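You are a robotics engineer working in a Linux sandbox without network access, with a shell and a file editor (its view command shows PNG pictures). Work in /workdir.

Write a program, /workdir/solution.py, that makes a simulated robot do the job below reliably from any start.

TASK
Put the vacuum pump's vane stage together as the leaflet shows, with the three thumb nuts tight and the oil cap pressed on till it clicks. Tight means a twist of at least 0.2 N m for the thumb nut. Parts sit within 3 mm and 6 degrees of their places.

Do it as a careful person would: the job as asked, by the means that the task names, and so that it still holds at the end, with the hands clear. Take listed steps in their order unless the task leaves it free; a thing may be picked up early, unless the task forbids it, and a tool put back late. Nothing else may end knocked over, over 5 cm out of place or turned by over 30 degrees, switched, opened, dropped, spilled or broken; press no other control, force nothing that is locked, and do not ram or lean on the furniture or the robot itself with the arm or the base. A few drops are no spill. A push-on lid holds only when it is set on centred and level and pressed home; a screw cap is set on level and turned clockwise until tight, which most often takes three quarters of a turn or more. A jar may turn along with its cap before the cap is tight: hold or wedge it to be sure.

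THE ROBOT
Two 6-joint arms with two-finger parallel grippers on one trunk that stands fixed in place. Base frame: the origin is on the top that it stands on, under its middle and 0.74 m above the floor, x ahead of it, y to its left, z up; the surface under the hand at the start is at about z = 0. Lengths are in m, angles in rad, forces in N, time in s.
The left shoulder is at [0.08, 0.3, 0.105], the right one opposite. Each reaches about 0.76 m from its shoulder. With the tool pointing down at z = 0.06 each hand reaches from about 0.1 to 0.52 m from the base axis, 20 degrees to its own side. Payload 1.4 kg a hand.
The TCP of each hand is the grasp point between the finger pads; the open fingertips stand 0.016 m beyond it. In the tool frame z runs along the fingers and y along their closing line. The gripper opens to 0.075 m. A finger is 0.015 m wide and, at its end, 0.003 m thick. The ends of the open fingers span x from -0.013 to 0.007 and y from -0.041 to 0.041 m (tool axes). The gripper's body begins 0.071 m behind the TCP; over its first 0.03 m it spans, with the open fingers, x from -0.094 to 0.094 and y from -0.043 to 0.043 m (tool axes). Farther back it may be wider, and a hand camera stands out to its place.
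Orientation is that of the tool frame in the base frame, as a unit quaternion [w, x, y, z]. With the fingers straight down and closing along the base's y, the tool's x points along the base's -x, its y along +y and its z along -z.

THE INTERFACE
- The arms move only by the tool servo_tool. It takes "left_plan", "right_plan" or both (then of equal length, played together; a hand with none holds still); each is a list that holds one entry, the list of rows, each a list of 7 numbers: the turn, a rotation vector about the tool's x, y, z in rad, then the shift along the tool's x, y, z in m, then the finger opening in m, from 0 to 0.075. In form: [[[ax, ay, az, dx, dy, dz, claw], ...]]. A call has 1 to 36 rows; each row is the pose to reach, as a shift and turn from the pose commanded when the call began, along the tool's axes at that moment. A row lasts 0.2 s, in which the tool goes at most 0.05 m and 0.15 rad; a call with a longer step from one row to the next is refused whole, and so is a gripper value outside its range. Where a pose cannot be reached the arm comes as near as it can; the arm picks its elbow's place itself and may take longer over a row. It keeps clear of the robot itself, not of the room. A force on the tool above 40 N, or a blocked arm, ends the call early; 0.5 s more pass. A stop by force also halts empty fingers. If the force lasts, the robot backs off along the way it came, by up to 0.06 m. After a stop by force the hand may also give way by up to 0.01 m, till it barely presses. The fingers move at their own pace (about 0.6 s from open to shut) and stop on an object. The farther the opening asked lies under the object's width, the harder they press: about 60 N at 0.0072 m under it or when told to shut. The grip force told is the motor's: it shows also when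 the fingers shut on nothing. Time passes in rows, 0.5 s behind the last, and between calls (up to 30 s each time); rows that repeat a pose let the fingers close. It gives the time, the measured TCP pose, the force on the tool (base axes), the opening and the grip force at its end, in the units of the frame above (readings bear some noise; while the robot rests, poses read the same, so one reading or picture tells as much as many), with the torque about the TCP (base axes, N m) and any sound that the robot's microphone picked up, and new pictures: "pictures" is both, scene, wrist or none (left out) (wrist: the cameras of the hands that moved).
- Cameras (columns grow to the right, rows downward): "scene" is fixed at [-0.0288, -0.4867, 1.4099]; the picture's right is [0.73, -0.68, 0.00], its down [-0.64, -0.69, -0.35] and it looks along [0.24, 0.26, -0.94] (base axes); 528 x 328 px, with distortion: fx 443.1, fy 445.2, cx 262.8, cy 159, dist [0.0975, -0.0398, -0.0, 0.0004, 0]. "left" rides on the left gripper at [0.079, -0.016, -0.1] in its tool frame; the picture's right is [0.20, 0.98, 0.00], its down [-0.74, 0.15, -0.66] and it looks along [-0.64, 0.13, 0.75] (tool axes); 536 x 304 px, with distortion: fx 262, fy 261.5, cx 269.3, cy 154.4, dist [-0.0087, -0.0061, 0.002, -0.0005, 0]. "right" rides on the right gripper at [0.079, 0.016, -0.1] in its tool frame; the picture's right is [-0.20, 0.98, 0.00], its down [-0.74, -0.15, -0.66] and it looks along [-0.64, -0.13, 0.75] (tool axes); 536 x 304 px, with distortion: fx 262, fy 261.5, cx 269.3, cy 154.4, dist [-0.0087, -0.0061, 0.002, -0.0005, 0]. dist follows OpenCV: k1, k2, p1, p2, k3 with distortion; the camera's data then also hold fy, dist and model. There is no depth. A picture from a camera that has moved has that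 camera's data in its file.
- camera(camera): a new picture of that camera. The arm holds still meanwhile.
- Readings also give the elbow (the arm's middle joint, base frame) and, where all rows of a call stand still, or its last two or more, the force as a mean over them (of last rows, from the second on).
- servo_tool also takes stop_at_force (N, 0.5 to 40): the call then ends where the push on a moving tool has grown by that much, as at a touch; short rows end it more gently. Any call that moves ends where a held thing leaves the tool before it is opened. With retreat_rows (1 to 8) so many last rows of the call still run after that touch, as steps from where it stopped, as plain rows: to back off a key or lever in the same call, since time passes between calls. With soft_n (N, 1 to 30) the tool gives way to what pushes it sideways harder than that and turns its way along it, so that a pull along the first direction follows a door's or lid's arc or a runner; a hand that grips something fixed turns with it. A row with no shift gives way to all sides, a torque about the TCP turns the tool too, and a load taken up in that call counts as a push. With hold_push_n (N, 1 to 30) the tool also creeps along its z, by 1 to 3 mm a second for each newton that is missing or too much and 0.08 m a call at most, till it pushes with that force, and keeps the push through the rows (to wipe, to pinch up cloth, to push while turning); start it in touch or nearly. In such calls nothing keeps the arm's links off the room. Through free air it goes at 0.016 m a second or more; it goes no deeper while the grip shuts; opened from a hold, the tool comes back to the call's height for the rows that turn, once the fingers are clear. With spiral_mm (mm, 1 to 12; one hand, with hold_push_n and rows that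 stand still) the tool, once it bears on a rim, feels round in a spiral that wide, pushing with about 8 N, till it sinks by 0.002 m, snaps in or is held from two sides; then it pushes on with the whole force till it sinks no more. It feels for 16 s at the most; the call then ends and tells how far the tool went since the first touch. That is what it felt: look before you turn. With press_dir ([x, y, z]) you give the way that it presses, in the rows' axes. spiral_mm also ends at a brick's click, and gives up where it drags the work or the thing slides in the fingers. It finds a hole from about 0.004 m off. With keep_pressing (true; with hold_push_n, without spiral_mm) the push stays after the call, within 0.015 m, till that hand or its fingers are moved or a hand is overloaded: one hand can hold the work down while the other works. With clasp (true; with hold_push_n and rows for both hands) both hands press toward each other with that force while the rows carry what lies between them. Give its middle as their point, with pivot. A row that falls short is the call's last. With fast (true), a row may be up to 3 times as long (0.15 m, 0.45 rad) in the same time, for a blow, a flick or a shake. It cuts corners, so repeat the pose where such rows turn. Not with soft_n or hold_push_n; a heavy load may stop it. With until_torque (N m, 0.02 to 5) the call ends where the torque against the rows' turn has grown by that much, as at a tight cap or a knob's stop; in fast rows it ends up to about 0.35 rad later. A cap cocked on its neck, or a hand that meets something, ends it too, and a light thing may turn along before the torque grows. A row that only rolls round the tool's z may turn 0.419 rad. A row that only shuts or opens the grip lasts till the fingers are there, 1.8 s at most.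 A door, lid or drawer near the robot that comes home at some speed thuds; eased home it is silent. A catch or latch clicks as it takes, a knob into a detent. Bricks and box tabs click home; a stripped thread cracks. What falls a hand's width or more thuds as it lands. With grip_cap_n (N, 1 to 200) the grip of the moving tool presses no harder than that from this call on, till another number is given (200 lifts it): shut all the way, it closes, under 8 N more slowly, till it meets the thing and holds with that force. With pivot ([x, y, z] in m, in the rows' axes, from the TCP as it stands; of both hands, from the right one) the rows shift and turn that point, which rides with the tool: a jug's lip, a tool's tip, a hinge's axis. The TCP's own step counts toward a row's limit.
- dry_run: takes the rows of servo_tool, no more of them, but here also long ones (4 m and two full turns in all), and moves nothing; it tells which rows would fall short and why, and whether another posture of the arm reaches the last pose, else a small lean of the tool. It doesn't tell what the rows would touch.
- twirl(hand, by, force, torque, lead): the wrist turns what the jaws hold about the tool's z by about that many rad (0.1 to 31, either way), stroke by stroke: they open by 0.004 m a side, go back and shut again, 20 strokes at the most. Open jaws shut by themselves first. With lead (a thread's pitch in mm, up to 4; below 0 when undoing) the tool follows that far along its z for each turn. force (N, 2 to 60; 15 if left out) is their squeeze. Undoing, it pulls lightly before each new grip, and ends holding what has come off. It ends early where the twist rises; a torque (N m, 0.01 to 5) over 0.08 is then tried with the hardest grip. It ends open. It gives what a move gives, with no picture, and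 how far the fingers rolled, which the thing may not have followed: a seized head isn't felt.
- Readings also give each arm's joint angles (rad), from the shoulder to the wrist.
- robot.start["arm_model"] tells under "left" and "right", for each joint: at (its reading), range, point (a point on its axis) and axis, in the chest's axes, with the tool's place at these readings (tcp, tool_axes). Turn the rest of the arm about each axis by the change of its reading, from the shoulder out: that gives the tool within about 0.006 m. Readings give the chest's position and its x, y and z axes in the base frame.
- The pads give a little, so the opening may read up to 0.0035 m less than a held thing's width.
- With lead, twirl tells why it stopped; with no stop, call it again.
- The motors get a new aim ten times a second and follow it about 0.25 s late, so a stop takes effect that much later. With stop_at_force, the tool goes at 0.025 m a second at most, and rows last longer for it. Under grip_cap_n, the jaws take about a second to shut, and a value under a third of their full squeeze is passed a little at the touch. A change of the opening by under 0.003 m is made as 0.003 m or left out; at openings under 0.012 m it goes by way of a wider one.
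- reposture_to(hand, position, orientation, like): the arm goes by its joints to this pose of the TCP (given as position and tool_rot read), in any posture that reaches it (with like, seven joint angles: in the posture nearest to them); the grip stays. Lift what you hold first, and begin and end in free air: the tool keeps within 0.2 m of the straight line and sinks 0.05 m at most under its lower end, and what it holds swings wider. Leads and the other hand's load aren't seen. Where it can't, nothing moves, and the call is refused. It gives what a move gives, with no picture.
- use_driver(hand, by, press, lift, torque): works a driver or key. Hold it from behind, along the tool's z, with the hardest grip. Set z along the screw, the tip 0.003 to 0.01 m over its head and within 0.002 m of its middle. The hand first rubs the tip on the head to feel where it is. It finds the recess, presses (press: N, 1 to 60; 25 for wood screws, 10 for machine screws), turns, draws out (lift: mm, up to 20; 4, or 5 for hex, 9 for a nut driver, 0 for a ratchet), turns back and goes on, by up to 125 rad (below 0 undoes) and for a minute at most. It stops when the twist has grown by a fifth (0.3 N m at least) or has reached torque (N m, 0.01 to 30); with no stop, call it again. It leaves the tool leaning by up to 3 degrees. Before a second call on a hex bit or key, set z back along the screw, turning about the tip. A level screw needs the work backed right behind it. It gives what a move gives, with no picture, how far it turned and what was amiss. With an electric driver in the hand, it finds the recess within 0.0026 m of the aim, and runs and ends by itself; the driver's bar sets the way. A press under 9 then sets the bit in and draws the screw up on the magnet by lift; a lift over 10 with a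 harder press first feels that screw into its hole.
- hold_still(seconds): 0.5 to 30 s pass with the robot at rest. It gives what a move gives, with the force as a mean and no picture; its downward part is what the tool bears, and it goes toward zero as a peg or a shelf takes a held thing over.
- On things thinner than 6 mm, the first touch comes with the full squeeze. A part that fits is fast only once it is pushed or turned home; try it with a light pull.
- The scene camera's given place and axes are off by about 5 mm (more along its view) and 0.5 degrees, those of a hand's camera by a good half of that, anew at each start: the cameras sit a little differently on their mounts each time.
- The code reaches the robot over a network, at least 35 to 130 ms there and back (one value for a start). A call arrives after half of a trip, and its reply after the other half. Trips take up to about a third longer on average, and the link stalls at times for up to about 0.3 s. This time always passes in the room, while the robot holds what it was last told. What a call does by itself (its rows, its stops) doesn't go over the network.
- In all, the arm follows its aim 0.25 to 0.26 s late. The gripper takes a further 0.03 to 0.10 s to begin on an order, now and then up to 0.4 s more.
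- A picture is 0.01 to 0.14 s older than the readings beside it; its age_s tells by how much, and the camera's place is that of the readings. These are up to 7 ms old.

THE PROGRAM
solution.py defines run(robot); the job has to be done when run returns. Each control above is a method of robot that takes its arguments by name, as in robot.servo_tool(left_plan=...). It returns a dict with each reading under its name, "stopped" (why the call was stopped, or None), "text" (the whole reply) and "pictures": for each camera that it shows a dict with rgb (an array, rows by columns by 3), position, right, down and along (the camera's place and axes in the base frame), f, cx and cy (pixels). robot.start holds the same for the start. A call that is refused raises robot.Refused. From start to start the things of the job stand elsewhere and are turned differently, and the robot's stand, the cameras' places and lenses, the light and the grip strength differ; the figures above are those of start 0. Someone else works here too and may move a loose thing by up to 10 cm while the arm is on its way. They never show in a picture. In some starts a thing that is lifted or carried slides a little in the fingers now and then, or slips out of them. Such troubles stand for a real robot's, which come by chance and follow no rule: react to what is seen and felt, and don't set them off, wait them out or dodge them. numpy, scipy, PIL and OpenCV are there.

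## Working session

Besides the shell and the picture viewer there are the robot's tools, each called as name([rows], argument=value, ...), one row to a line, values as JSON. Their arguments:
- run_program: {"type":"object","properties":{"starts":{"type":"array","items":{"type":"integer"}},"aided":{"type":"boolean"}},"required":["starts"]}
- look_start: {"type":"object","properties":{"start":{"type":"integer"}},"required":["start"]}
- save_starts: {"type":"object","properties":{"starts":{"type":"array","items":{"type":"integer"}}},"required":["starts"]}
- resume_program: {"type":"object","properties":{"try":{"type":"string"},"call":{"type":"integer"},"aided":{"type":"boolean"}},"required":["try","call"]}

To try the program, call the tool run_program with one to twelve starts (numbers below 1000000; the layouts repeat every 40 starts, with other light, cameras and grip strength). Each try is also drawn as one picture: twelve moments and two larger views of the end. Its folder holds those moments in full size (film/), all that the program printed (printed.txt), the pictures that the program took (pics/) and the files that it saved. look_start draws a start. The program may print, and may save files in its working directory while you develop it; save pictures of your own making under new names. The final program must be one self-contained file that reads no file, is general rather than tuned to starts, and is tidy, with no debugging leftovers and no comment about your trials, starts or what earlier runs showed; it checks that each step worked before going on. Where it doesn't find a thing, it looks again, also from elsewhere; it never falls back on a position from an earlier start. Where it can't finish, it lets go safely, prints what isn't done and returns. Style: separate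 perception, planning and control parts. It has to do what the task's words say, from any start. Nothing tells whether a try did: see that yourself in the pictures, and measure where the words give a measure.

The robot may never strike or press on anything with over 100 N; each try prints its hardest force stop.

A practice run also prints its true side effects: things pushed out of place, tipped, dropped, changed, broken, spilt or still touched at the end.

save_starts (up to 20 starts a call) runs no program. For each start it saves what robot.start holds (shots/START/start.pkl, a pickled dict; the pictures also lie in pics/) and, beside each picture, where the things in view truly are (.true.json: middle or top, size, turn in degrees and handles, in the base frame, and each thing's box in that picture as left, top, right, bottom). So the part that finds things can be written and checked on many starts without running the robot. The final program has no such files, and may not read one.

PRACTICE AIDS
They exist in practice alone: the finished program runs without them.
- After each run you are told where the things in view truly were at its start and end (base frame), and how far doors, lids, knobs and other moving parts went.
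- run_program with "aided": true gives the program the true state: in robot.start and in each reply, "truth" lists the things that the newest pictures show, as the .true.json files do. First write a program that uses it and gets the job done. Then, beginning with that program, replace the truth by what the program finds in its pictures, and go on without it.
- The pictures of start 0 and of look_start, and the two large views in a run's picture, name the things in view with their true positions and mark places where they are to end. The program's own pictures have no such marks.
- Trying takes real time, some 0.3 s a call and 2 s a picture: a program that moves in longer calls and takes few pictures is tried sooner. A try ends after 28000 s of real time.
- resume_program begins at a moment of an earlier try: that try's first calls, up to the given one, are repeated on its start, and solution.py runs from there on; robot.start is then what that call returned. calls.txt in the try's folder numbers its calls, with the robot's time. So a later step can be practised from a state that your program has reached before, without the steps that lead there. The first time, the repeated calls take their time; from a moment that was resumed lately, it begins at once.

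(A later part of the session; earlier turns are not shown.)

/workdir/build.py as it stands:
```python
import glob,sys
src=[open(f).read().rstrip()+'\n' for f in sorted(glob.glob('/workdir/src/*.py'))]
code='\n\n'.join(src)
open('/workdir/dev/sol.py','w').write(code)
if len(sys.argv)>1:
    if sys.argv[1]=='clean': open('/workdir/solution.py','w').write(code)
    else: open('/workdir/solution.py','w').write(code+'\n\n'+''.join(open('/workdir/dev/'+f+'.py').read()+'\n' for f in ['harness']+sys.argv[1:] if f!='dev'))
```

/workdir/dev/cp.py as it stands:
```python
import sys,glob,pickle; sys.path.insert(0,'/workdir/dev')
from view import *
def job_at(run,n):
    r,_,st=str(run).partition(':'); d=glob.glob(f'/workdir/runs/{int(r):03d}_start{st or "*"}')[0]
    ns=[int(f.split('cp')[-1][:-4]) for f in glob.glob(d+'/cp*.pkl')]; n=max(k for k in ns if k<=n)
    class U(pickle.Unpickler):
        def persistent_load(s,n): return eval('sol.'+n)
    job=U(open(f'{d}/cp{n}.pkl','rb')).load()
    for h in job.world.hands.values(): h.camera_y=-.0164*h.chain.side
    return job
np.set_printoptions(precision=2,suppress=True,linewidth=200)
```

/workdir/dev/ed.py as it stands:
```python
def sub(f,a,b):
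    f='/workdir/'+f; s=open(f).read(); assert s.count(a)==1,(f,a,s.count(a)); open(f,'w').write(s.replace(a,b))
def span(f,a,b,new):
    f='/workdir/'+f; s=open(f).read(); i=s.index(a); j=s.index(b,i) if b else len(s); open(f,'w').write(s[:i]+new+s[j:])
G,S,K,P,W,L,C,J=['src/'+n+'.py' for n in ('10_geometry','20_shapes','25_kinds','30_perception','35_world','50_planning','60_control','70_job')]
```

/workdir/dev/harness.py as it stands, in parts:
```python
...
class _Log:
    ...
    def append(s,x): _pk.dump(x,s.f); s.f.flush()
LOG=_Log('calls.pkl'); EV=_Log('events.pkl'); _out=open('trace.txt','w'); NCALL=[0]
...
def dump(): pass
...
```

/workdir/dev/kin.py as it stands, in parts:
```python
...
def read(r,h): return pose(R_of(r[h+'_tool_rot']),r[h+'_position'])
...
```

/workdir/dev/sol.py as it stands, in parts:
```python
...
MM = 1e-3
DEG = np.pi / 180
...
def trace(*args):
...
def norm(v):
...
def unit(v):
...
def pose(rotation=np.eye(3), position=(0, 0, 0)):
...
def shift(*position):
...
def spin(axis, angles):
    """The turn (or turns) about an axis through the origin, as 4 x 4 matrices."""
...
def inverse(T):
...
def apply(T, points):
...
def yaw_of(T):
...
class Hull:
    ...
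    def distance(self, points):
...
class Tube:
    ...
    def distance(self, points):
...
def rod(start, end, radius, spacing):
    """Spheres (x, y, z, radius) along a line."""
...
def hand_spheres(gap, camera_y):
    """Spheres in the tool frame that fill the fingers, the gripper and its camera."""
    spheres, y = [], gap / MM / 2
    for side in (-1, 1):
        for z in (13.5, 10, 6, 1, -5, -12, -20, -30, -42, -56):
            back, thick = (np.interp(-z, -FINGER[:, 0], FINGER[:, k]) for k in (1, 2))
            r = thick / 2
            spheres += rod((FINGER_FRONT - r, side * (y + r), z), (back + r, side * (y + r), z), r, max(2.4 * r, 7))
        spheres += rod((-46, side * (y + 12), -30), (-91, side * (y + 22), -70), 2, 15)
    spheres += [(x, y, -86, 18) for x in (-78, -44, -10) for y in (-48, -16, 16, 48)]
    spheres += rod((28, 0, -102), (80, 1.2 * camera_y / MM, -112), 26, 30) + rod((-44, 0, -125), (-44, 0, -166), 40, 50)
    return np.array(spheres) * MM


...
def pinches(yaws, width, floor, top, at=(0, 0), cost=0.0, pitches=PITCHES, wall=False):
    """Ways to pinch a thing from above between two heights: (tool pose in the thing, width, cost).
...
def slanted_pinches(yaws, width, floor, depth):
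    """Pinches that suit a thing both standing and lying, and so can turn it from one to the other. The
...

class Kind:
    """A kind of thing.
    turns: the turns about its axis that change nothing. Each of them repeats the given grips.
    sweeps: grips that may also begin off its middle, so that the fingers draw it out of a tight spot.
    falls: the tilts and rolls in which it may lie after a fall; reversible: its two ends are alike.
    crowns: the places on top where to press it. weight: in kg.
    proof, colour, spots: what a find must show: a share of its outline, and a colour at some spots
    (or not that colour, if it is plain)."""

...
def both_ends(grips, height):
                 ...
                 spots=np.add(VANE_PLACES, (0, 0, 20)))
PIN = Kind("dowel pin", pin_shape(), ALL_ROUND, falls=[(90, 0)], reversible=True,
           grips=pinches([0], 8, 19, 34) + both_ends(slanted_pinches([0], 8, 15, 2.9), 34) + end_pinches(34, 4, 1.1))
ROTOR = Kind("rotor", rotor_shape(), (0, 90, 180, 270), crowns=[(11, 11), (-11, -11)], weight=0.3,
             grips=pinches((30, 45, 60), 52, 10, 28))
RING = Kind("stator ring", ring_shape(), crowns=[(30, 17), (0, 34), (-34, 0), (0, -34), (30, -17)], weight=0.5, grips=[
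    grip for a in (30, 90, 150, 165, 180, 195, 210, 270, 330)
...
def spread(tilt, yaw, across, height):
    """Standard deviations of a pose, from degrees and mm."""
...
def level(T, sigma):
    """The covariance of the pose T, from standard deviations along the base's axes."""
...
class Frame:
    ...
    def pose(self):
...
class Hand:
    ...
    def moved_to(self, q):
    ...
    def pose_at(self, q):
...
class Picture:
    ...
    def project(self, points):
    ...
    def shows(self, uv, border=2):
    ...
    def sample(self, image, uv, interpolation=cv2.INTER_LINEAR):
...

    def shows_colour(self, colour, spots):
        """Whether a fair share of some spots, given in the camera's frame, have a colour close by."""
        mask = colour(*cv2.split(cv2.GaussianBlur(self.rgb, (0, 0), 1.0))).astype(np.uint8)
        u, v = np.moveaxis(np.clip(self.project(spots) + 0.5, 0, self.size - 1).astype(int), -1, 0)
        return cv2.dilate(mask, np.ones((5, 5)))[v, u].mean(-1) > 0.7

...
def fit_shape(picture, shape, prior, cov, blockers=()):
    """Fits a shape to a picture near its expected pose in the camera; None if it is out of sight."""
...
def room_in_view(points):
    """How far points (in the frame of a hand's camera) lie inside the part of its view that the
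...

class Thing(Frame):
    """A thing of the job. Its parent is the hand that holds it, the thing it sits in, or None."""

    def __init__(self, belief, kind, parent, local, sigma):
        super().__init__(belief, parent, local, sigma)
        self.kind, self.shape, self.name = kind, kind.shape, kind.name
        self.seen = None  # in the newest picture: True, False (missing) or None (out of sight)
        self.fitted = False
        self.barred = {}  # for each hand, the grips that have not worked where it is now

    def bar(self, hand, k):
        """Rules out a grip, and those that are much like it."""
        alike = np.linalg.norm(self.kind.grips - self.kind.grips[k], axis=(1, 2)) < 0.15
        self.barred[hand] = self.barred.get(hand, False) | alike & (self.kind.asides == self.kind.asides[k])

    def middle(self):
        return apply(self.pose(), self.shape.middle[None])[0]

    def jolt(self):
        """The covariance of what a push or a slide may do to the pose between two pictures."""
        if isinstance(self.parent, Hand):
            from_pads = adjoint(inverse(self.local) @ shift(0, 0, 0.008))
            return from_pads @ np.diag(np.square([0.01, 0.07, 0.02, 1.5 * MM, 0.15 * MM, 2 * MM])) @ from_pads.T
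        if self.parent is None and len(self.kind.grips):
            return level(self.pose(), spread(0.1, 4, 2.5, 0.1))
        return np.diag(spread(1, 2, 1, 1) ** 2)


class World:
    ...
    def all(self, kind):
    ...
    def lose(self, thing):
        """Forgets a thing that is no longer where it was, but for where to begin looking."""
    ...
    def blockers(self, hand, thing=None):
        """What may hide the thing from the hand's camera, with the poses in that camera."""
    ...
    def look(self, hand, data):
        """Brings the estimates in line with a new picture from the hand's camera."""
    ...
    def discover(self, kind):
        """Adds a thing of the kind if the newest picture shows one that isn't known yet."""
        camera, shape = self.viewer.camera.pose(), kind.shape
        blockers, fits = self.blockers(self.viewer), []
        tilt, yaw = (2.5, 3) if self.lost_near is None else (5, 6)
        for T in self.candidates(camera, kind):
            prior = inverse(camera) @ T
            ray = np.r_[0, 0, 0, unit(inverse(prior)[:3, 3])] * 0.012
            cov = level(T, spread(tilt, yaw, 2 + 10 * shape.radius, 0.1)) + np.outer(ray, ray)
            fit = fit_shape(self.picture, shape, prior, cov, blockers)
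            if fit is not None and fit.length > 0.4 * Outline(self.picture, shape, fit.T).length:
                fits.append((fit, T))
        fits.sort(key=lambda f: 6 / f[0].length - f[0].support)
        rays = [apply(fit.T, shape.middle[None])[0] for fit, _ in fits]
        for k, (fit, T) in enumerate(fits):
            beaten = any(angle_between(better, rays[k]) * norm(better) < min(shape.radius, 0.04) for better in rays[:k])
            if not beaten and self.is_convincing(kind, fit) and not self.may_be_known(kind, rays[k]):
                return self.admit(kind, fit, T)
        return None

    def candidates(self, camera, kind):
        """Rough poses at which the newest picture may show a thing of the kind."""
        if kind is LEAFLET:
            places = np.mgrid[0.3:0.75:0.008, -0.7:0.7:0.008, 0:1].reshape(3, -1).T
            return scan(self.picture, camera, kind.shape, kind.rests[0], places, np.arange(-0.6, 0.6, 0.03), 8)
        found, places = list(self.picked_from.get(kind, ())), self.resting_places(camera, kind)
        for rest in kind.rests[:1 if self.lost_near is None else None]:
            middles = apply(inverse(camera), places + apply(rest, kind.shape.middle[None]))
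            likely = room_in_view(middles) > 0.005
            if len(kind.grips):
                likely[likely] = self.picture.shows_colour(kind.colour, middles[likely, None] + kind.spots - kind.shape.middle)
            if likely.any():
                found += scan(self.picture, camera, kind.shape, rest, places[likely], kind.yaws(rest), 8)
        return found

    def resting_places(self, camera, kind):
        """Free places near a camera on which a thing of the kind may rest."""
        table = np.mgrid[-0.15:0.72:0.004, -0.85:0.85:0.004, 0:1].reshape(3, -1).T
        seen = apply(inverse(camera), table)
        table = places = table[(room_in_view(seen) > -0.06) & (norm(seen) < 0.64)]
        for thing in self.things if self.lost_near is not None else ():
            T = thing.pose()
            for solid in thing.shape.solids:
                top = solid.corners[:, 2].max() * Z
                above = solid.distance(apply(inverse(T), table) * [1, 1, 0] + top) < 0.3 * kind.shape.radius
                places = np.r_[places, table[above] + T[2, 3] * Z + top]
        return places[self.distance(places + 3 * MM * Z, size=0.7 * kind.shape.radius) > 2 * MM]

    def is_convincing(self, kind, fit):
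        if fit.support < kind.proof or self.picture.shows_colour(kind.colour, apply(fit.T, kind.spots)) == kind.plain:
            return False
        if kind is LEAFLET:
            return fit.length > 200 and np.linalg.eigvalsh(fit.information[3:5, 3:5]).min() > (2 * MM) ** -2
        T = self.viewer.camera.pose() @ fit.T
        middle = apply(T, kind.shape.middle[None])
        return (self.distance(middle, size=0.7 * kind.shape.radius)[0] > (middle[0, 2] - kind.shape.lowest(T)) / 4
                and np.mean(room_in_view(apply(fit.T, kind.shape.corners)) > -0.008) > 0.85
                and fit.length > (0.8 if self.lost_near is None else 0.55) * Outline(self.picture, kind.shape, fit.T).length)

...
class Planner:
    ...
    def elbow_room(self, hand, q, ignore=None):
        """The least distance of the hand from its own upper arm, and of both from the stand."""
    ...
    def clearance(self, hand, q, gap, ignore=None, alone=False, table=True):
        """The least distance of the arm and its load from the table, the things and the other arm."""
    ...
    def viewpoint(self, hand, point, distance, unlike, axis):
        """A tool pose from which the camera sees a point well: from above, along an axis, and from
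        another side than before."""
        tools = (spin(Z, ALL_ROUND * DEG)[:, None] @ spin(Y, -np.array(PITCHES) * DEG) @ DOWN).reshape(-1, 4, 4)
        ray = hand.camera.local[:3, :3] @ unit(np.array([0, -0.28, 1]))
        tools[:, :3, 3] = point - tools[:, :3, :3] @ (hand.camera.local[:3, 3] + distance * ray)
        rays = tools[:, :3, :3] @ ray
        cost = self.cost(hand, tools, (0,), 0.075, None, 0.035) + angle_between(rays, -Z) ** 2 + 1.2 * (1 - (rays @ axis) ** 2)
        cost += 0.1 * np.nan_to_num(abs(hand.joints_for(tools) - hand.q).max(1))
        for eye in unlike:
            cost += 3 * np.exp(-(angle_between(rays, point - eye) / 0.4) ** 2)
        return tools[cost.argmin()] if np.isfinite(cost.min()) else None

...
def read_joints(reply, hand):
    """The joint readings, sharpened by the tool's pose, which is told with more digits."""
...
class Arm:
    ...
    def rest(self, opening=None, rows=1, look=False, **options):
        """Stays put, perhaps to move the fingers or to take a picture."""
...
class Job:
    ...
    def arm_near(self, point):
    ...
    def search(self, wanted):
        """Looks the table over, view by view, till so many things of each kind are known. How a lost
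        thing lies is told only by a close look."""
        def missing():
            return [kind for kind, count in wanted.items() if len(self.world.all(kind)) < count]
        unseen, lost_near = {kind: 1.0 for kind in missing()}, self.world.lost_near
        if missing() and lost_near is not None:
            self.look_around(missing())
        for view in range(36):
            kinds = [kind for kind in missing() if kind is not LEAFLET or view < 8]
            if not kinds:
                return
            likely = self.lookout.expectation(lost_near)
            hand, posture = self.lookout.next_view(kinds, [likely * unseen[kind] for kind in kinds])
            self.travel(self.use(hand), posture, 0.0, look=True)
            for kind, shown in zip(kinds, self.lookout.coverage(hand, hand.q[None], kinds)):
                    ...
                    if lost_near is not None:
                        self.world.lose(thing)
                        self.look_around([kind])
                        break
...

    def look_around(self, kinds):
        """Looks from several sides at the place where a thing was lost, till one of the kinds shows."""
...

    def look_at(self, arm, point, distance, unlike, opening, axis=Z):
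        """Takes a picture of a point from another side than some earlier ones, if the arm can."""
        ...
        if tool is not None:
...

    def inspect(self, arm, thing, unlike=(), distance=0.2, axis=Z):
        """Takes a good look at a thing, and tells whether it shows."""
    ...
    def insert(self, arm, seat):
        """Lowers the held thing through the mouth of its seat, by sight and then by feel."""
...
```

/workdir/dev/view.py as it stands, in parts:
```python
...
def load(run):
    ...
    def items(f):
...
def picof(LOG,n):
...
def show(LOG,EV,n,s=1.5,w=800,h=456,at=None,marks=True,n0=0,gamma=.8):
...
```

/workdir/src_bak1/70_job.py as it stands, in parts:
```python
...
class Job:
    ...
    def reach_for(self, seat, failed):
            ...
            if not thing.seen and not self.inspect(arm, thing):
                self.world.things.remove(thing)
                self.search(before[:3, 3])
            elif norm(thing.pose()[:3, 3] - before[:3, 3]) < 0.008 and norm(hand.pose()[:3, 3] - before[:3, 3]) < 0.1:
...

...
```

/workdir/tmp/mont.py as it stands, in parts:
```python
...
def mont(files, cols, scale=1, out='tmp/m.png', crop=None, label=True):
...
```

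View /workdir/tmp/a.png

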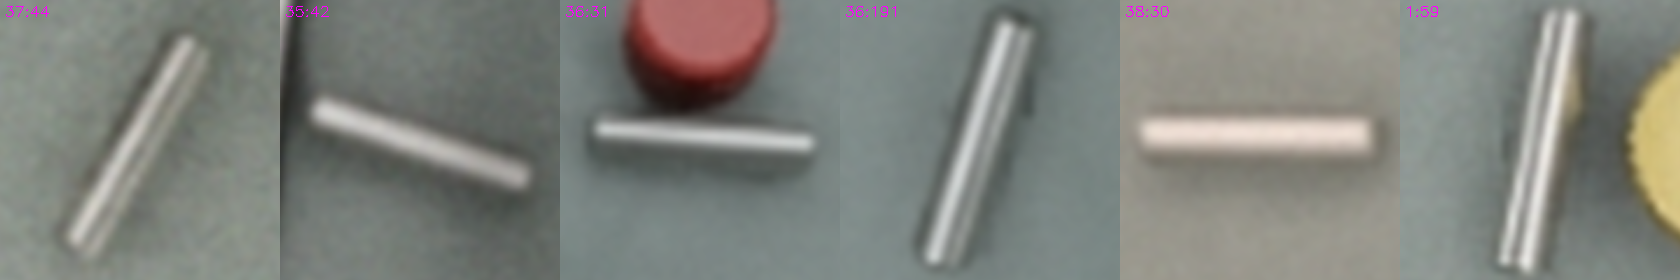

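```bash
cd /workdir; cp -r src src_bak4; python - <<'E'
import sys; sys.path.insert(0,'/workdir/dev')
from ed import *
sub(K,'''class Kind:''','''def glinting(r, g, b):
    return g > 1.15 * cv2.morphologyEx(g, cv2.MORPH_OPEN, np.ones((13, 13)))


class Kind:''')
sub(K,"""falls=[(90, 0)], reversible=True,
           grips""","""falls=[(90, 0)], reversible=True,
           proof=0.5, colour=glinting, spots=[(0, 0, z) for z in range(4, 31, 2)],
           grips""")
sub(W,"middles[likely, None] + kind.spots - kind.shape.middle)","middles[likely, None] + (kind.spots - kind.shape.middle) * rest[2, 2])")
E
python build.py; cat > tmp/pind.py <<'E'
import sys,time,pickle; sys.path.insert(0,'/workdir/dev')
from cp import *
CASES={31:(39,143,(.367,.327)),35:(39,160,(.418,.295)),36:(28,56,(.286,.134)),37:(41,206,(.437,.274)),38:(27,56,(.325,.188)),1:(35,62,(.384,-.008))}
out=[]
for st in map(int,sys.argv[1:]):
    a,b,true=CASES[st]; job=job_at(f'32:{st}',a); w=job.world; LOG,EV=load(f'32:{st}')
    n0=max(int(f.split('cp')[-1][:-4]) for f in glob.glob(f'/workdir/runs/032_start{st}/cp*.pkl') if int(f.split('cp')[-1][:-4])<a)
    for p in w.all(PIN): w.things.remove(p)
    w.lost_near=np.r_[true,0]
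    for n in range(n0+1,min(b,len(LOG))):
        r=LOG[n][2]
        if not isinstance(r,dict) or 'left_finger_gap' not in r: continue
        for h in w.hands.values(): h.moved_to(read_joints(r,h)); h.gap=r[h.name+'_finger_gap']
        for name,pic in (r.get('pictures') or {}).items():
            if name=='scene': continue
            h=w.hands[name]; w.look(h,pic)
            if n<a or h.gap>.002: continue
            cam=h.camera.pose(); bl=w.blockers(h); t0=time.time()
            seen=apply(inverse(cam),np.array([[*true,.004]]))
            rows=[]
            for T in w.candidates(cam,PIN):
                prior=inverse(cam)@T; ray=np.r_[0,0,0,unit(inverse(prior)[:3,3])]*.012
                fit=fit_shape(w.picture,PIN.shape,prior,level(T,spread(5,6,2.2,.1))+np.outer(ray,ray),bl)
                if fit is None or not w.is_convincing(PIN,fit): continue
                m=apply(cam@fit.T,PIN.shape.middle[None])[0]
                mask=glinting(*cv2.split(cv2.GaussianBlur(w.picture.rgb,(0,0),1.0))).astype(np.float32)
                g=cv2.GaussianBlur(w.picture.rgb[...,1],(0,0),.7)
                side=unit(np.cross(Z,inverse(fit.T)[:3,3]))
                P=(np.arange(-9,44,2)[:,None,None]*Z+np.arange(-9,9.1,1)[:,None]*side)*MM
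                uv=w.picture.project(apply(fit.T,P))
                out.append(dict(st=st,n=n,m=m,true=norm(m[:2]-true)<.025 and abs((cam@fit.T)[2,2])<.5,up=abs((cam@fit.T)[2,2])>.5,sup=fit.support,len=fit.length,d=norm(fit.T[:3,3]),patch=w.picture.sample(w.picture.rgb,uv),mask=w.picture.sample(mask,uv),far=norm(m[:2]-true)))
            o=[x for x in out if x['st']==st and x['n']==n]
            print(f"{st}:{n} {room_in_view(seen)[0]*1e3:.0f}/{norm(seen)[0]*1e3:.0f} T{sum(x['true'] for x in o)} F{sum(not x['true'] for x in o)}",end=' | ',flush=True)
pickle.dump(out,open(f'/workdir/tmp/pind{sys.argv[1]}.pkl','wb'))
E
export OMP_NUM_THREADS=1 OPENBLAS_NUM_THREADS=1; (python tmp/pind.py 31 35 36 > tmp/o1.txt 2>&1 &  python tmp/pind.py 37 38 1 > tmp/o2.txt 2>&1; wait); cat tmp/o1.txt; echo; cat tmp/o2.txt
```

```text
31:42 -17/280 T0 F6 | 31:63 -194/539 T0 F8 | 31:65 -143/536 T0 F3 | 31:67 -269/428 T0 F0 | 31:69 -222/439 T0 F7 | 31:77 -625/622 T0 F2 | 31:83 -138/597 T0 F7 | 31:85 -238/456 T0 F5 | 31:86 -16/566 T0 F1 | 31:88 82/575 T3 F7 | 31:105 4/251 T0 F7 | 31:118 35/253 T1 F2 | 31:119 35/249 T0 F0 | 31:121 36/237 T0 F1 | 31:123 18/263 T1 F1 | 31:125 146/481 T2 F10 | 31:126 7/254 T0 F5 | 31:128 38/245 T0 F2 | 31:130 37/241 T0 F2 | 31:132 22/260 T0 F4 | 31:134 165/479 T1 F6 | 31:136 68/293 T0 F5 | 31:138 -45/360 T0 F1 | 31:140 -23/242 T0 F1 | 35:42 40/278 T2 F7 | 35:44 66/266 T0 F1 | 35:46 6/298 T0 F3 | 35:48 12/235 T0 F3 | 35:75 -18/373 T0 F4 | 35:76 97/423 T0 F2 | 35:78 -161/266 T0 F2 | 35:80 -51/478 T0 F1 | 35:82 45/425 T1 F9 | 35:84 9/245 T1 F3 | 35:96 17/244 T2 F3 | 35:97 -8/285 T0 F3 | 35:99 46/280 T0 F4 | 35:101 22/226 T1 F5 | 35:114 -218/442 T0 F5 | 35:116 -318/418 T0 F7 | 35:122 -210/201 T0 F5 | 35:124 -299/283 T0 F3 | 35:126 -227/167 T0 F7 | 35:138 -234/219 T0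 F5 | 35:140 -328/387 T0 F1 | 35:142 -318/279 T0 F1 | 35:144 -277/205 T0 F4 | 35:146 130/485 T0 F10 | 35:148 -13/242 T0 F4 | 35:150 -7/291 T0 F5 | 35:152 75/265 T0 F4 | 35:154 7/218 T1 F4 | 36:31 37/293 T1 F8 | 
37:44 56/269 T0 F3 | 37:46 4/294 T0 F6 | 37:48 47/280 T0 F1 | 37:50 49/280 T0 F2 | 37:52 129/474 T0 F7 | 37:54 -26/244 T0 F5 | 37:98 -18/238 T0 F1 | 37:100 -8/292 T0 F3 | 37:102 73/263 T1 F2 | 37:104 13/296 T0 F2 | 37:106 72/459 T0 F7 | 37:108 54/265 T0 F3 | 37:110 57/255 T0 F5 | 37:112 14/288 T0 F3 | 37:114 21/291 T0 F1 | 37:116 113/512 T0 F7 | 37:118 14/246 T0 F3 | 37:143 59/262 T0 F3 | 37:145 62/259 T0 F1 | 37:147 -7/289 T0 F2 | 37:149 35/281 T0 F5 | 37:164 -217/222 T0 F1 | 37:166 -135/355 T0 F5 | 37:169 -130/476 T0 F6 | 37:171 -99/543 T0 F8 | 37:174 -220/428 T0 F10 | 37:182 -611/583 T0 F10 | 37:183 -72/726 T0 F10 | 37:189 -381/764 T0 F4 | 37:191 -621/637 T0 F14 | 37:197 -998/810 T0 F11 | 37:201 -1088/867 T0 F10 | 37:203 -1304/948 T0 F5 | 38:30 34/266 T1 F2 | 1:38 -6/270 T0 F3 | 1:50 59/297 T0 F8 | 1:51 26/260 T1 F3 | 1:53 27/313 T0 F3 | 1:55 -51/230 T0 F0 | 1:57 80/495 T0 F8 | 1:59 51/254 T3 F6 | 
```

```bash
cd /workdir; cat > tmp/pinm.py <<'E'
import sys; sys.path.insert(0,'/workdir/dev')
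from cp import *
ims=[]
for st,n in ((31,118),(31,123),(37,44),(35,44),(37,102),(37,106)):
    LOG,EV=load(f'32:{st}'); p,h=picof(LOG,n); rgb=p['rgb'].astype(np.float32)
    m=glinting(*cv2.split(cv2.GaussianBlur(rgb,(0,0),1.0)))
    im=p['rgb'][:,:,::-1].copy(); im2=im.copy(); im2[m]=(0,0,255)
    ims+=[np.ascontiguousarray(im2[::-1,::-1][40:])]; cv2.putText(ims[-1],f'{st}:{n}',(4,16),0,.5,(255,0,255),1)
    if n==118: ims+=[np.ascontiguousarray(im[::-1,::-1][40:])]
mont(ims[:6],3,1,'/workdir/tmp/a.png')
E
python tmp/pinm.py
```

```text
(no output)
```

View /workdir/tmp/a.png

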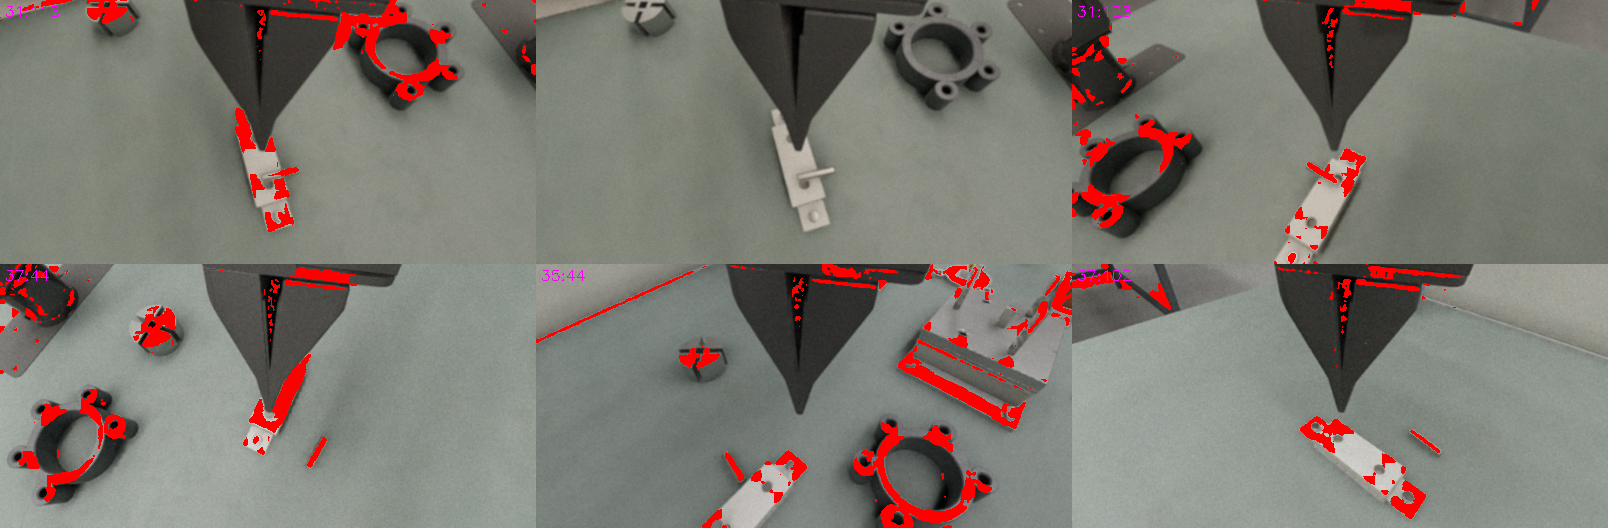

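```bash
cd /workdir; for r in "38 50 95" "36 50 118" "35 154 224"; do set -- $r; echo "== $1"; awk -v a=$2 -v b=$3 '{n=substr($1,2)+0} n>=a&&n<=b' runs/032_start$1/trace.txt | grep -e "see dowel" -e "] grip" -e "gap .*\.[0-9]* 8" -e "in hand" -e TROUBLE -e presented -e spiral -e "] left" -e pressed -e tamped -e "stopped in" | awk '/see dowel/{printf "%s%s/%s ", $1,$6,$8; next} {print "\n" substr($0,1,110)}' | grep -v '^$' | cut -c1-330 | head -${N:-34}; done
```

```text
== 38
[50]0.66/106 
[50] left True [-0.3  0.4  0. ] [0.2 0.1 0.4]
[51]0.62/130 
[53] grip dowel pin left yaw -80 pitch 10 0 34 aside 0.0 open 50 room 8 0.03
[54]0.56/158 [56]0.63/180 [59]0.70/116 
[59] in hand [ 0.82 -0.03  1.86 -0.46 -0.02 -2.09]
[60]0.85/118 
[60] presented [-0.5 -0.1 -1. ] [ 0.5 -0.8 16.8]
[62]0.94/118 [63]0.93/118 [65]0.65/158 
[68] grip dowel pin right yaw 99 pitch 45 -45 8 aside 0.0 open 24 room 44 0.03
[69]0.57/108 [71]0.64/138 [73]0.63/126 [74]0.66/128 
[76] gap 6.199999999999999 8.0
[77]0.68/102 
[77] in hand [-0.79  0.46  0.55  0.33  0.01 -0.07]
[78]0.66/100 
[78] presented [-0.2  0.2  0. ] [-3.6 -3.  27. ]
[80]0.64/102 [81]0.66/94 [82]0.74/92 
[82] spiral [ 7.6 -1.6 -0. ] [0.5 4.2 3.1]
[84]0.68/96 [86]0.64/94 
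[86] pressed [ 1.8 -0.2 -0. ] [0.1 3.6 1.8]
[88]0.66/86 [88]0.67/100 
[88] left True [-1.9 -0.3  0. ] [-0.2  1.2  2.7]
[89]0.65/94 
[94] tamped 2.5615895967373845
[95]0.68/94 
== 36
[50]0.73/106 
[50] left True [-0.3  0.3 -0. ] [-0.   0.2 -0.1]
[51] grip dowel pin left yaw -47 pitch 48 -40 8 aside 0.0 open 12 room 0 0.03
[52]0.66/140 [54]0.63/142 [55]0.57/128 [56]0.57/128 [58]0.62/124 [59]0.60/124 
[61] gap 6.7 8.0
[62]0.67/106 
[62] in hand [ 0.1   0.52 -0.47  3.32 -0.   -0.52]
[63]0.75/104 
[63] presented [-3.1 -1.7  0. ] [ 2.7 -3.3 48. ]
[65]0.74/104 [67]0.71/104 [69]0.70/104 [71]0.73/104 [73]0.71/104 [75]0.73/104 [76]0.70/104 
[76] spiral [-6.4 -1.2  0. ] [ 2.  -7.6 50.9]
[78]0.67/102 [80]0.67/102 [82]0.64/102 [84]0.66/102 [86]0.64/102 [88]0.65/102 [89]0.65/102 
[89] spiral [-7.  -0.7  0. ] [-1.4 -8.9 48. ]
[91]0.66/100 [93]0.65/100 [95]0.66/100 [97]0.65/100 [99]0.65/100 [101]0.65/100 [102]0.66/100 
[102] spiral [-5.1  0.5  0. ] [-4.2 -4.9 43.2]
[104]0.64/86 [106]0.63/86 [108]0.64/86 [110]0.64/86 [112]0.64/86 [114]0.64/86 [115]0.64/86 
[115] spiral [-4.3  2.3 -0. ] [-6.  -4.6 40. ]
[115] TROUBLE it does not go in
== 35
[156] grip dowel pin left yaw 0 pitch 45 -40 8 aside 0.0 open 18 room 4 0.03
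[157]0.53/38 
[161] gap 6.199999999999999 8.0
[162]0.69/108 
[162] in hand [ 0.59 -3.69 -0.78  3.86 -0.09  1.07]
[163]0.64/108 
[163] presented [-3.6 -1.4  0. ] [ 5.2 -1.7 50.4]
[165]0.69/106 [167]0.67/108 [169]0.68/106 [171]0.68/110 [173]0.67/110 [175]0.66/108 [176]0.64/110 
[176] spiral [-6.7 -1.4  0. ] [ 8.6 -5.9 53. ]
[178]0.63/104 [180]0.67/104 [182]0.64/104 [184]0.64/104 [186]0.66/104 [188]0.55/104 [189]0.56/104 
[189] spiral [-6.9 -2.4  0. ] [  6.8 -11.6  50. ]
[191]0.61/100 [193]0.68/102 [195]0.63/102 [197]0.63/102 [199]0.63/100 [201]0.64/102 [202]0.60/98 
[202] spiral [-5.6 -0.9  0. ] [ -0.6 -12.5  45.3]
[204]0.56/90 [206]0.59/88 [207]0.58/88 [208]0.60/88 [209]0.61/88 [210]0.60/82 [211]0.61/82 [213]0.55/82 
[213] pressed [-1.9  0.2  0. ] [-1.1 -3.1  3.5]
[215]0.61/54 
[215] left True [ 1.8 -1.1 -0. ] [-0.9 -0.9  4.5]
[217]   servo_tool left rows 23 t 561.0 gap 0.005 F [3.8, -5.3, 3.8] M [0.84, 0.73, 0.25] stopped in row 23 (l
[217]0.65/80 [217]0.66/126 
[219]   servo_tool left rows 11 t 565.4 gap 0.0047 F [4.8, -8.0, 2.8] M [1.94, 1.66, 0.38] stopped in row 11 (
[219]0.76/84 [219]0.73/124 [221]0.75/84 [221]0.67/124 [223]0.77/84 [223]0.72/122 
[223] TROUBLE the fingers do not get to it
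```

```bash
cd /workdir; cat > tmp/d1.py <<'E'
import sys; sys.path.insert(0,'/workdir/dev')
from cp import *
for st,ns,cpn in ((36,(63,65,75),50),(35,(163,165,175,215,217,219),70)):
    job=job_at(f'32:{st}',cpn); p=job.planner; h=job.world.hands['left']; LOG,EV=load(f'32:{st}')
    for n in ns:
        r=LOG[n][2]; q=read_joints(r,h); e=[e for e in EV if e['ev']=='follow' and e['n']==n]
        print(st,n,q,'miss',q-e[0]['marks'][-1] if e else '',h.pose_at(q)[:3,3]*1e3,'room',p.clearance(h,q[None],r['left_finger_gap'],alone=True)*1e3,p.elbow_room(h,q[None])*1e3,r['left_ft_force'],r['left_ft_torque'],[k[:30] for k in r if 'reach' in k])
E
python tmp/d1.py; python - <<'E'
import sys; sys.path.insert(0,'/workdir/dev')
from view import *
ims=[]
for st,ns in ((36,(63,75,115)),(35,(163,215,219))):
    LOG,EV=load(f'32:{st}')
    ims+=[show(LOG,EV,n,1.1,590,334,marks=False) for n in ns]
mont(ims,3,1,'/workdir/tmp/a.png')
E
```

```text
36 63 [0.64 0.62 1.34 1.08 0.88 1.74] miss [-0.   -0.03  0.   -0.01 -0.03 -0.01] [331.62 -89.13 112.98] room [-0.81] [211.23] [-1.8, 2.0, 1.2] [0.01, -0.05, -0.04] []
36 65 [0.64 0.62 1.34 1.08 0.87 1.74] miss [-0.01 -0.05 -0.02  0.02 -0.03  0.  ] [331.61 -89.48 112.54] room [-1.39] [211.29] [1.0, 1.0, 7.3] [0.27, -0.08, 0.01] []
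36 75 [0.64 0.61 1.37 1.04 0.83 1.76] miss [-0.01 -0.05 -0.04  0.04 -0.07 -0.  ] [331.85 -91.7  112.84] room [-3.04] [211.89] [0.4, 2.2, 11.7] [0.43, -0.14, 0.02] []
35 163 [0.54 0.47 1.59 0.97 0.77 1.54] miss [-0.01 -0.03 -0.01 -0.   -0.05 -0.01] [326.8  -25.88 115.6 ] room [-0.83] [223.04] [-0.9, 0.8, 4.0] [0.14, -0.08, -0.02] []
35 165 [0.54 0.47 1.6  0.95 0.75 1.56] miss [-0.02 -0.04 -0.03  0.03 -0.07  0.01] [327.56 -27.11 115.33] room [-2.19] [223.37] [1.6, 5.4, 9.6] [0.44, -0.12, 0.01] []
35 175 [0.54 0.41 1.72 0.78 0.72 1.68] miss [-0.03 -0.05 -0.04  0.03 -0.1  -0.  ] [329.57 -28.9  116.27] room [-3.12] [223.6] [2.5, 5.9, 12.7] [0.55, -0.07, -0.02] []
35 215 [0.55 0.45 1.64 0.94 0.78 1.6 ] miss [-0.   -0.01  0.02 -0.    0.   -0.  ] [320.49 -24.   108.93] room [-2.19] [222.46] [-1.9, 0.1, -0.7] [0.01, -0.03, -0.02] []
35 217 [0.88 0.72 1.   1.5  1.68 0.01] miss [-0.09  0.07  0.06  0.17  0.09  0.13] [314.57  31.31  88.11] room [-1.99] [89.82] [3.8, -5.3, 3.8] [0.84, 0.73, 0.25] []
35 219 [ 0.88  0.7   1.04  1.46  1.68 -0.  ] miss [-0.08  0.04  0.03  0.2   0.11  0.14] [314.91  31.56  87.97] room [-1.7] [95.13] [4.8, -8.0, 2.8] [1.94, 1.66, 0.38] []
```

View /workdir/tmp/a.png

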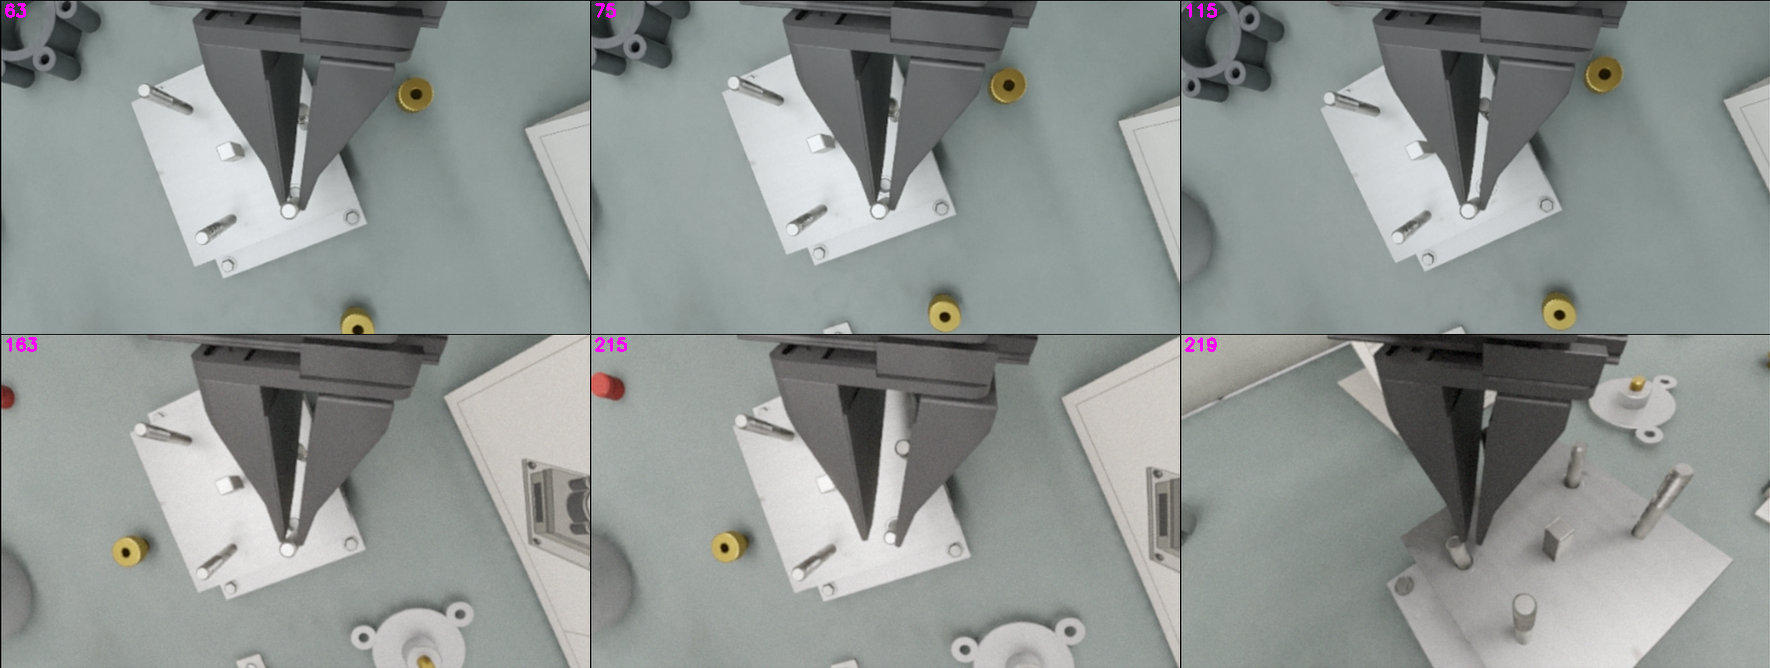

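```bash
cd /workdir; python - <<'E'
import pickle,numpy as np
o=pickle.load(open('tmp/pind31.pkl','rb'))+pickle.load(open('tmp/pind37.pkl','rb'))
print('true',[(x['st'],x['n'],round(x['sup'],2),round(x['len']),round(x['d'],2),round(x['m'][2]*1e3)) for x in o if x['true']])
for up in (0,1):
  for close in (1,0):
    f=[x for x in o if not x['true'] and x['up']==up and (x['d']<.33)==close and x['far']<.25]
    print('up',up,'close',close,len(f),np.histogram([x['sup'] for x in f],[.5,.55,.6,.65,.7,.75,.8,1])[0],'on table',sum(x['m'][2]<(.02 if up else .008) for x in f))
E
```

```text
true [(31, 88, np.float64(0.57), 56, np.float64(0.57), 18), (31, 88, np.float64(0.71), 44, np.float64(0.59), 17), (31, 88, np.float64(0.68), 44, np.float64(0.56), 17), (31, 118, np.float64(0.51), 106, np.float64(0.24), 19), (31, 123, np.float64(0.6), 92, np.float64(0.24), 20), (31, 125, np.float64(0.71), 62, np.float64(0.46), 22), (31, 125, np.float64(0.62), 62, np.float64(0.47), 19), (31, 134, np.float64(0.59), 40, np.float64(0.48), 16), (35, 42, np.float64(0.67), 90, np.float64(0.28), 5), (35, 42, np.float64(0.53), 92, np.float64(0.29), -5), (35, 82, np.float64(0.8), 46, np.float64(0.42), 7), (35, 84, np.float64(0.67), 116, np.float64(0.24), 6), (35, 96, np.float64(0.59), 102, np.float64(0.23), 15), (35, 96, np.float64(0.51), 94, np.float64(0.24), 5), (35, 101, np.float64(0.63), 138, np.float64(0.2), 27), (35, 154, np.float64(0.67), 130, np.float64(0.2), 16), (36, 31, np.float64(0.71), 90, np.float64(0.29), 5), (37, 102, np.float64(0.66), 110, np.float64(0.26), 4), (38, 30, np.float64(0.75), 92, np.float64(0.27), -1), (1, 51, np.float64(0.72), 96, np.float64(0.26), 3), (1, 59, np.float64(0.58), 108, np.float64(0.26), -1), (1, 59, np.float64(0.76), 102, np.float64(0.26), -5), (1, 59, np.float64(0.76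), 108, np.float64(0.26), -1)]
up 0 close 1 23 [8 8 1 4 0 1 1] on table 0
up 0 close 0 25 [ 6 11  3  3  2  0  0] on table 1
up 1 close 1 108 [50 35 19  3  1  0  0] on table 29
up 1 close 0 49 [ 9 18  5  5  5  2  5] on table 9
```

```bash
cd /workdir; python - <<'E'
import sys; sys.path.insert(0,'/workdir/dev')
from ed import *
sub(K,"proof=0.5, colour=glinting,","proof=0.74, colour=glinting,")
sub(K,'''def glinting(r, g, b):
''','''def glinting(r, g, b):
    """Thin streaks that are brighter than what lies beside them."""
''')
sub(K,"""weight=0.3,
             grips=pinches((30, 45, 60), 52, 10, 28))""","""weight=0.3,
             falls=[(90, roll) for roll in (0, 22, 45, 68)], reversible=True,
             grips=pinches((30, 45, 60), 52, 10, 28) + both_ends(slanted_pinches((30, 60), 52, 8, 9), 28))""")
sub(P,'''    def shows_colour(self, colour, spots):
        """Whether a fair share of some spots, given in the camera's frame, have a colour close by."""
        mask = colour(*cv2.split(cv2.GaussianBlur(self.rgb, (0, 0), 1.0))).astype(np.uint8)
''','''    def mask(self, colour):
        return colour(*cv2.split(cv2.GaussianBlur(self.rgb, (0, 0), 1.0))).astype(np.uint8)

    def shows_colour(self, colour, spots):
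        """Whether a fair share of some spots, given in the camera's frame, have a colour close by."""
''')
sub(P,"cv2.dilate(mask, np.ones((5, 5)))","cv2.dilate(self.mask(colour), np.ones((5, 5)))")
s=open('/workdir/'+P).read()
s+='''

def lying_pins(picture, camera):
    """The poses of pins that lie on the table. Their sides mirror it, but a bright streak runs along each."""
    found = []
    for border in cv2.findContours(picture.mask(glinting), cv2.RETR_LIST, cv2.CHAIN_APPROX_NONE)[0]:
        rays = np.c_[(border[:, 0] - picture.centre) / picture.focal, np.ones(len(border))] @ camera[:3, :3].T
        points = camera[:3, 3] + rays * (0.006 - camera[2, 3]) / np.minimum(rays[:, 2:], -0.1)
        (x, y), (a, b), degrees = cv2.minAreaRect(np.float32(points[:, :2]))
        if 0.029 < max(a, b) < 0.039 and min(a, b) < 0.0095 and picture.shows(border).all():
            found.append(shift(x, y, 0) @ spin(Z, -((90 * (a > b) - degrees) % 180) * DEG) @ PIN.rests[1])
    return found
'''
open('/workdir/'+P,'w').write(s)
sub(W,"""        for T in self.candidates(camera, kind):
""","""        streaks = lying_pins(self.picture, camera) if kind is PIN else []
        for k, T in enumerate(streaks + self.candidates(camera, kind)):
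""")
sub(W,"""                fits.append((fit, T))
""","""                fit.support += 0.4 * (k < len(streaks))
                fits.append((fit, T))
""")
sub(W,"""        return (self.distance(middle, size""","""        return (in_work_area(middle)[0] and self.distance(middle, size""")
sub(W,"""        table = np.mgrid[-0.15:0.72:0.004, -0.85:0.85:0.004, 0:1].reshape(3, -1).T
        seen = apply(inverse(camera), table)
        table = places = table[(room_in_view(seen) > -0.06) & (norm(seen) < 0.64)]""","""        table = np.mgrid[-0.15:0.72:0.004, -0.85:0.85:0.004, 0:1].reshape(3, -1).T
        seen = apply(inverse(camera), table)
        table = places = table[(room_in_view(seen) > -0.06) & (norm(seen) < 0.64) & in_work_area(table)]""")
sub(W,"class Thing(Frame):",'''def in_work_area(points):
    """Whether an arm can get to a thing there."""
    return (np.hypot(points[:, 0] - 0.06, abs(points[:, 1]) - 0.3) < 0.66) & (points[:, 0] > -0.05) & (points[:, 0] < 0.65)


class Thing(Frame):''')
sub(S,"""    spheres += [(x, y, -86, 18)""","""    if gap < 0.022:  # too narrow a slot to let a stud pass
        spheres += rod((-18, 0, -2), (-89, 0, -70), 3, 8)
    spheres += [(x, y, -86, 18)""")
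sub(L,"""        for eye in unlike:
""","""        cost += 40 * np.maximum(tools[:, 0, 3] - 0.48, 0)  # other things may stand at the back of the bench
        for eye in unlike:
""")
sub(J,"            self.look_around(missing())","            self.look_around(lost_near, missing())")
sub(J,"""                        self.world.lose(thing)
                        self.look_around([kind])""","""                        self.world.things.remove(thing)
                        self.look_around(thing.middle(), [kind])""")
span(J,"    def look_around","    def look_at",'''    def look_around(self, point, kinds):
        """Looks at a place from several sides, till a thing of one of the kinds has shown from two."""
        arm, eyes = self.arm_near(point), []
        while len(eyes) < 4 and self.look_at(arm, point, 0.25, eyes, 0.0):
            eyes.append(arm.hand.camera.pose()[:3, 3])
            for thing in filter(None, map(self.world.discover, kinds)):
                if self.inspect(arm, thing, eyes[-1:]):
                    return
                trace("phantom")
                self.world.things.remove(thing)

''')
E
python build.py; python - <<'E'
import re
s=open('/workdir/tmp/pind.py').read()
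i=s.index("            cam=h.camera.pose()")
s=s[:i]+'''            cam=h.camera.pose(); seen=apply(inverse(cam),np.array([[*true,.004]])); res=''
            S=lying_pins(w.picture,cam); ns=len(S); ts=sum(norm(apply(T,PIN.shape.middle[None])[0,:2]-true)<.025 for T in S)
            import copy; cov=w.belief.cov.copy(); found=[]
            while len(found)<3 and (t:=w.discover(PIN)):
                found.append(t); m=t.middle(); res+=('T' if norm(m[:2]-true)<.025 else 'F')+('u' if abs(t.pose()[2,2])>.5 else 'l')
                if res[-2]=='T': res+=str(round(yaw_of(t.pose())/DEG))
            for t in found: w.things.remove(t)
            vis=room_in_view(seen)[0]>0
            print(f"{st}:{n}{'*' if vis else ''} {norm(seen)[0]*1e3:.0f} s{ts}/{ns} {res}",end=' | ',flush=True)
'''
open('/workdir/tmp/pind2.py','w').write(s)
E
export OMP_NUM_THREADS=1 OPENBLAS_NUM_THREADS=1; (python tmp/pind2.py 31 35 36 > tmp/o1.txt 2>&1 &  python tmp/pind2.py 37 38 1 > tmp/o2.txt 2>&1; wait); cat tmp/o1.txt; echo; cat tmp/o2.txt
```

```text
31:42 280 s0/0  | 31:63 539 s0/0 Fu | 31:65 536 s0/0  | 31:67 428 s0/3  | 31:69 439 s0/1 FlFlFl | 31:77 622 s0/0  | 31:83 597 s0/1 Fu | 31:85 456 s0/1  | 31:86 566 s0/6  | 31:88* 575 s0/3  | 31:105* 251 s1/1  | 31:118* 253 s0/0  | 31:119* 249 s0/1  | 31:121* 237 s0/1  | 31:123* 263 s0/0  | 31:125* 481 s0/1 FuFuFu | 31:126* 254 s1/1  | 31:128* 245 s0/0  | 31:130* 241 s0/2 Fl | 31:132* 260 s0/0  | 31:134* 479 s0/0  | 31:136* 293 s0/0  | 31:138 360 s0/0  | 31:140 242 s0/2  | 35:42* 278 s1/1 Tl-100 | 35:44* 266 s1/2 Tl-99 | 35:46* 298 s1/1 Tl-100 | 35:48* 235 s1/1 Tl-100Fl | 35:75 373 s0/0  | 35:76* 423 s0/4  | 35:78 266 s0/1  | 35:80 478 s0/6  | 35:82* 425 s0/0 Tl-99FuFu | 35:84* 245 s1/1 Tl-100 | 35:96* 244 s1/1 Tl-100 | 35:97 285 s0/1  | 35:99* 280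 s1/3 Tl-99 | 35:101* 226 s1/1 Tl-100Fl | 35:114 443 s0/0  | 35:116 418 s0/2  | 35:122 201 s0/4  | 35:124 283 s0/2  | 35:126 167 s0/2 Fu | 35:138 220 s0/5  | 35:140 388 s0/4  | 35:142 279 s0/3  | 35:144 206 s0/1  | 35:146* 485 s0/1 Fl | 35:148 242 s0/2 Fl | 35:150 291 s0/0  | 35:152* 265 s1/1 Tl-99 | 35:154* 218 s1/3 Tl-97Fl | 36:31* 293 s1/2 Tl-144 | 
37:44* 269 s1/1 Tl-8 | 37:46* 294 s0/0  | 37:48* 280 s1/2 Tl-6 | 37:50* 280 s1/2 Tl-7 | 37:52* 474 s0/0 Fu | 37:54 244 s0/1  | 37:98 238 s0/0  | 37:100 293 s0/1  | 37:102* 263 s1/2 Tl-8 | 37:104* 296 s1/2 Tl-8 | 37:106* 459 s0/0 Fu | 37:108* 265 s1/1 Tl-7 | 37:110* 255 s1/1 Tl-6 | 37:112* 288 s0/2  | 37:114* 291 s1/3 Tl-15 | 37:116* 512 s0/0  | 37:118* 246 s1/1 Tl-8 | 37:143* 262 s1/1 Tl-15 | 37:145* 259 s1/1 Tl-7 | 37:147 289 s0/2  | 37:149* 281 s1/2 Tl-8Fl | 37:164 222 s0/1  | 37:166 355 s0/0 Fl | 37:169 476 s0/1  | 37:171 543 s0/0  | 37:174 428 s0/0  | 37:182 583 s0/2 FlFl | 37:183 726 s0/0  | 37:189 764 s0/1  | 37:191 637 s0/2 FlFlFl | 37:197 810 s0/4 Fu | 37:201 866 s0/8  | 37:203 947 s0/12  | 38:30* 266 s1/1 Tl-81 | 1:38 270 s0/0  | 1:50* 297 s1/1 Tl-4 | 1:51* 260 s1/1 Tl-5 | 1:53* 313 s1/2 Tl-4 | 1:55 230 s0/1  | 1:57* 495 s1/2 Tl-4 | 1:59* 254 s1/2 Tl-5Fl | 
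```

```bash
cd /workdir; python - <<'E'
s=open('/workdir/tmp/pind2.py').read()
i=s.index("            S=lying_pins")
s=s[:i]+'''            if room_in_view(seen)[0]<.005 or st==31: continue
            for th in (1.07,1.1,1.12,1.15,1.2):
                sol.glinting=lambda r,g,b: g>th*cv2.morphologyEx(g,cv2.MORPH_OPEN,np.ones((13,13)))
                S=lying_pins(w.picture,cam); ts=sum(norm(apply(T,PIN.shape.middle[None])[0,:2]-true)<.025 for T in S)
                out.append((th,norm(seen)[0]>.35,ts>0,len(S)-ts))
for th in (1.07,1.1,1.12,1.15,1.2): print(th,[(sum(o[2] for o in out if o[:2]==(th,f)),sum(1 for o in out if o[:2]==(th,f)),sum(o[3] for o in out if o[:2]==(th,f))) for f in (False,True)])
'''
open('/workdir/tmp/pind3.py','w').write(s)
E
python tmp/pind3.py 35 36 37 38 1 | sed 's/np.int64//g'
```

```text
1.07 [((26), 29, (67)), ((4), 7, (7))]
1.1 [((27), 29, (29)), ((2), 7, (5))]
1.12 [((28), 29, (22)), ((1), 7, (7))]
1.15 [((28), 29, (16)), ((1), 7, (6))]
1.2 [((27), 29, (14)), ((0), 7, (4))]
```

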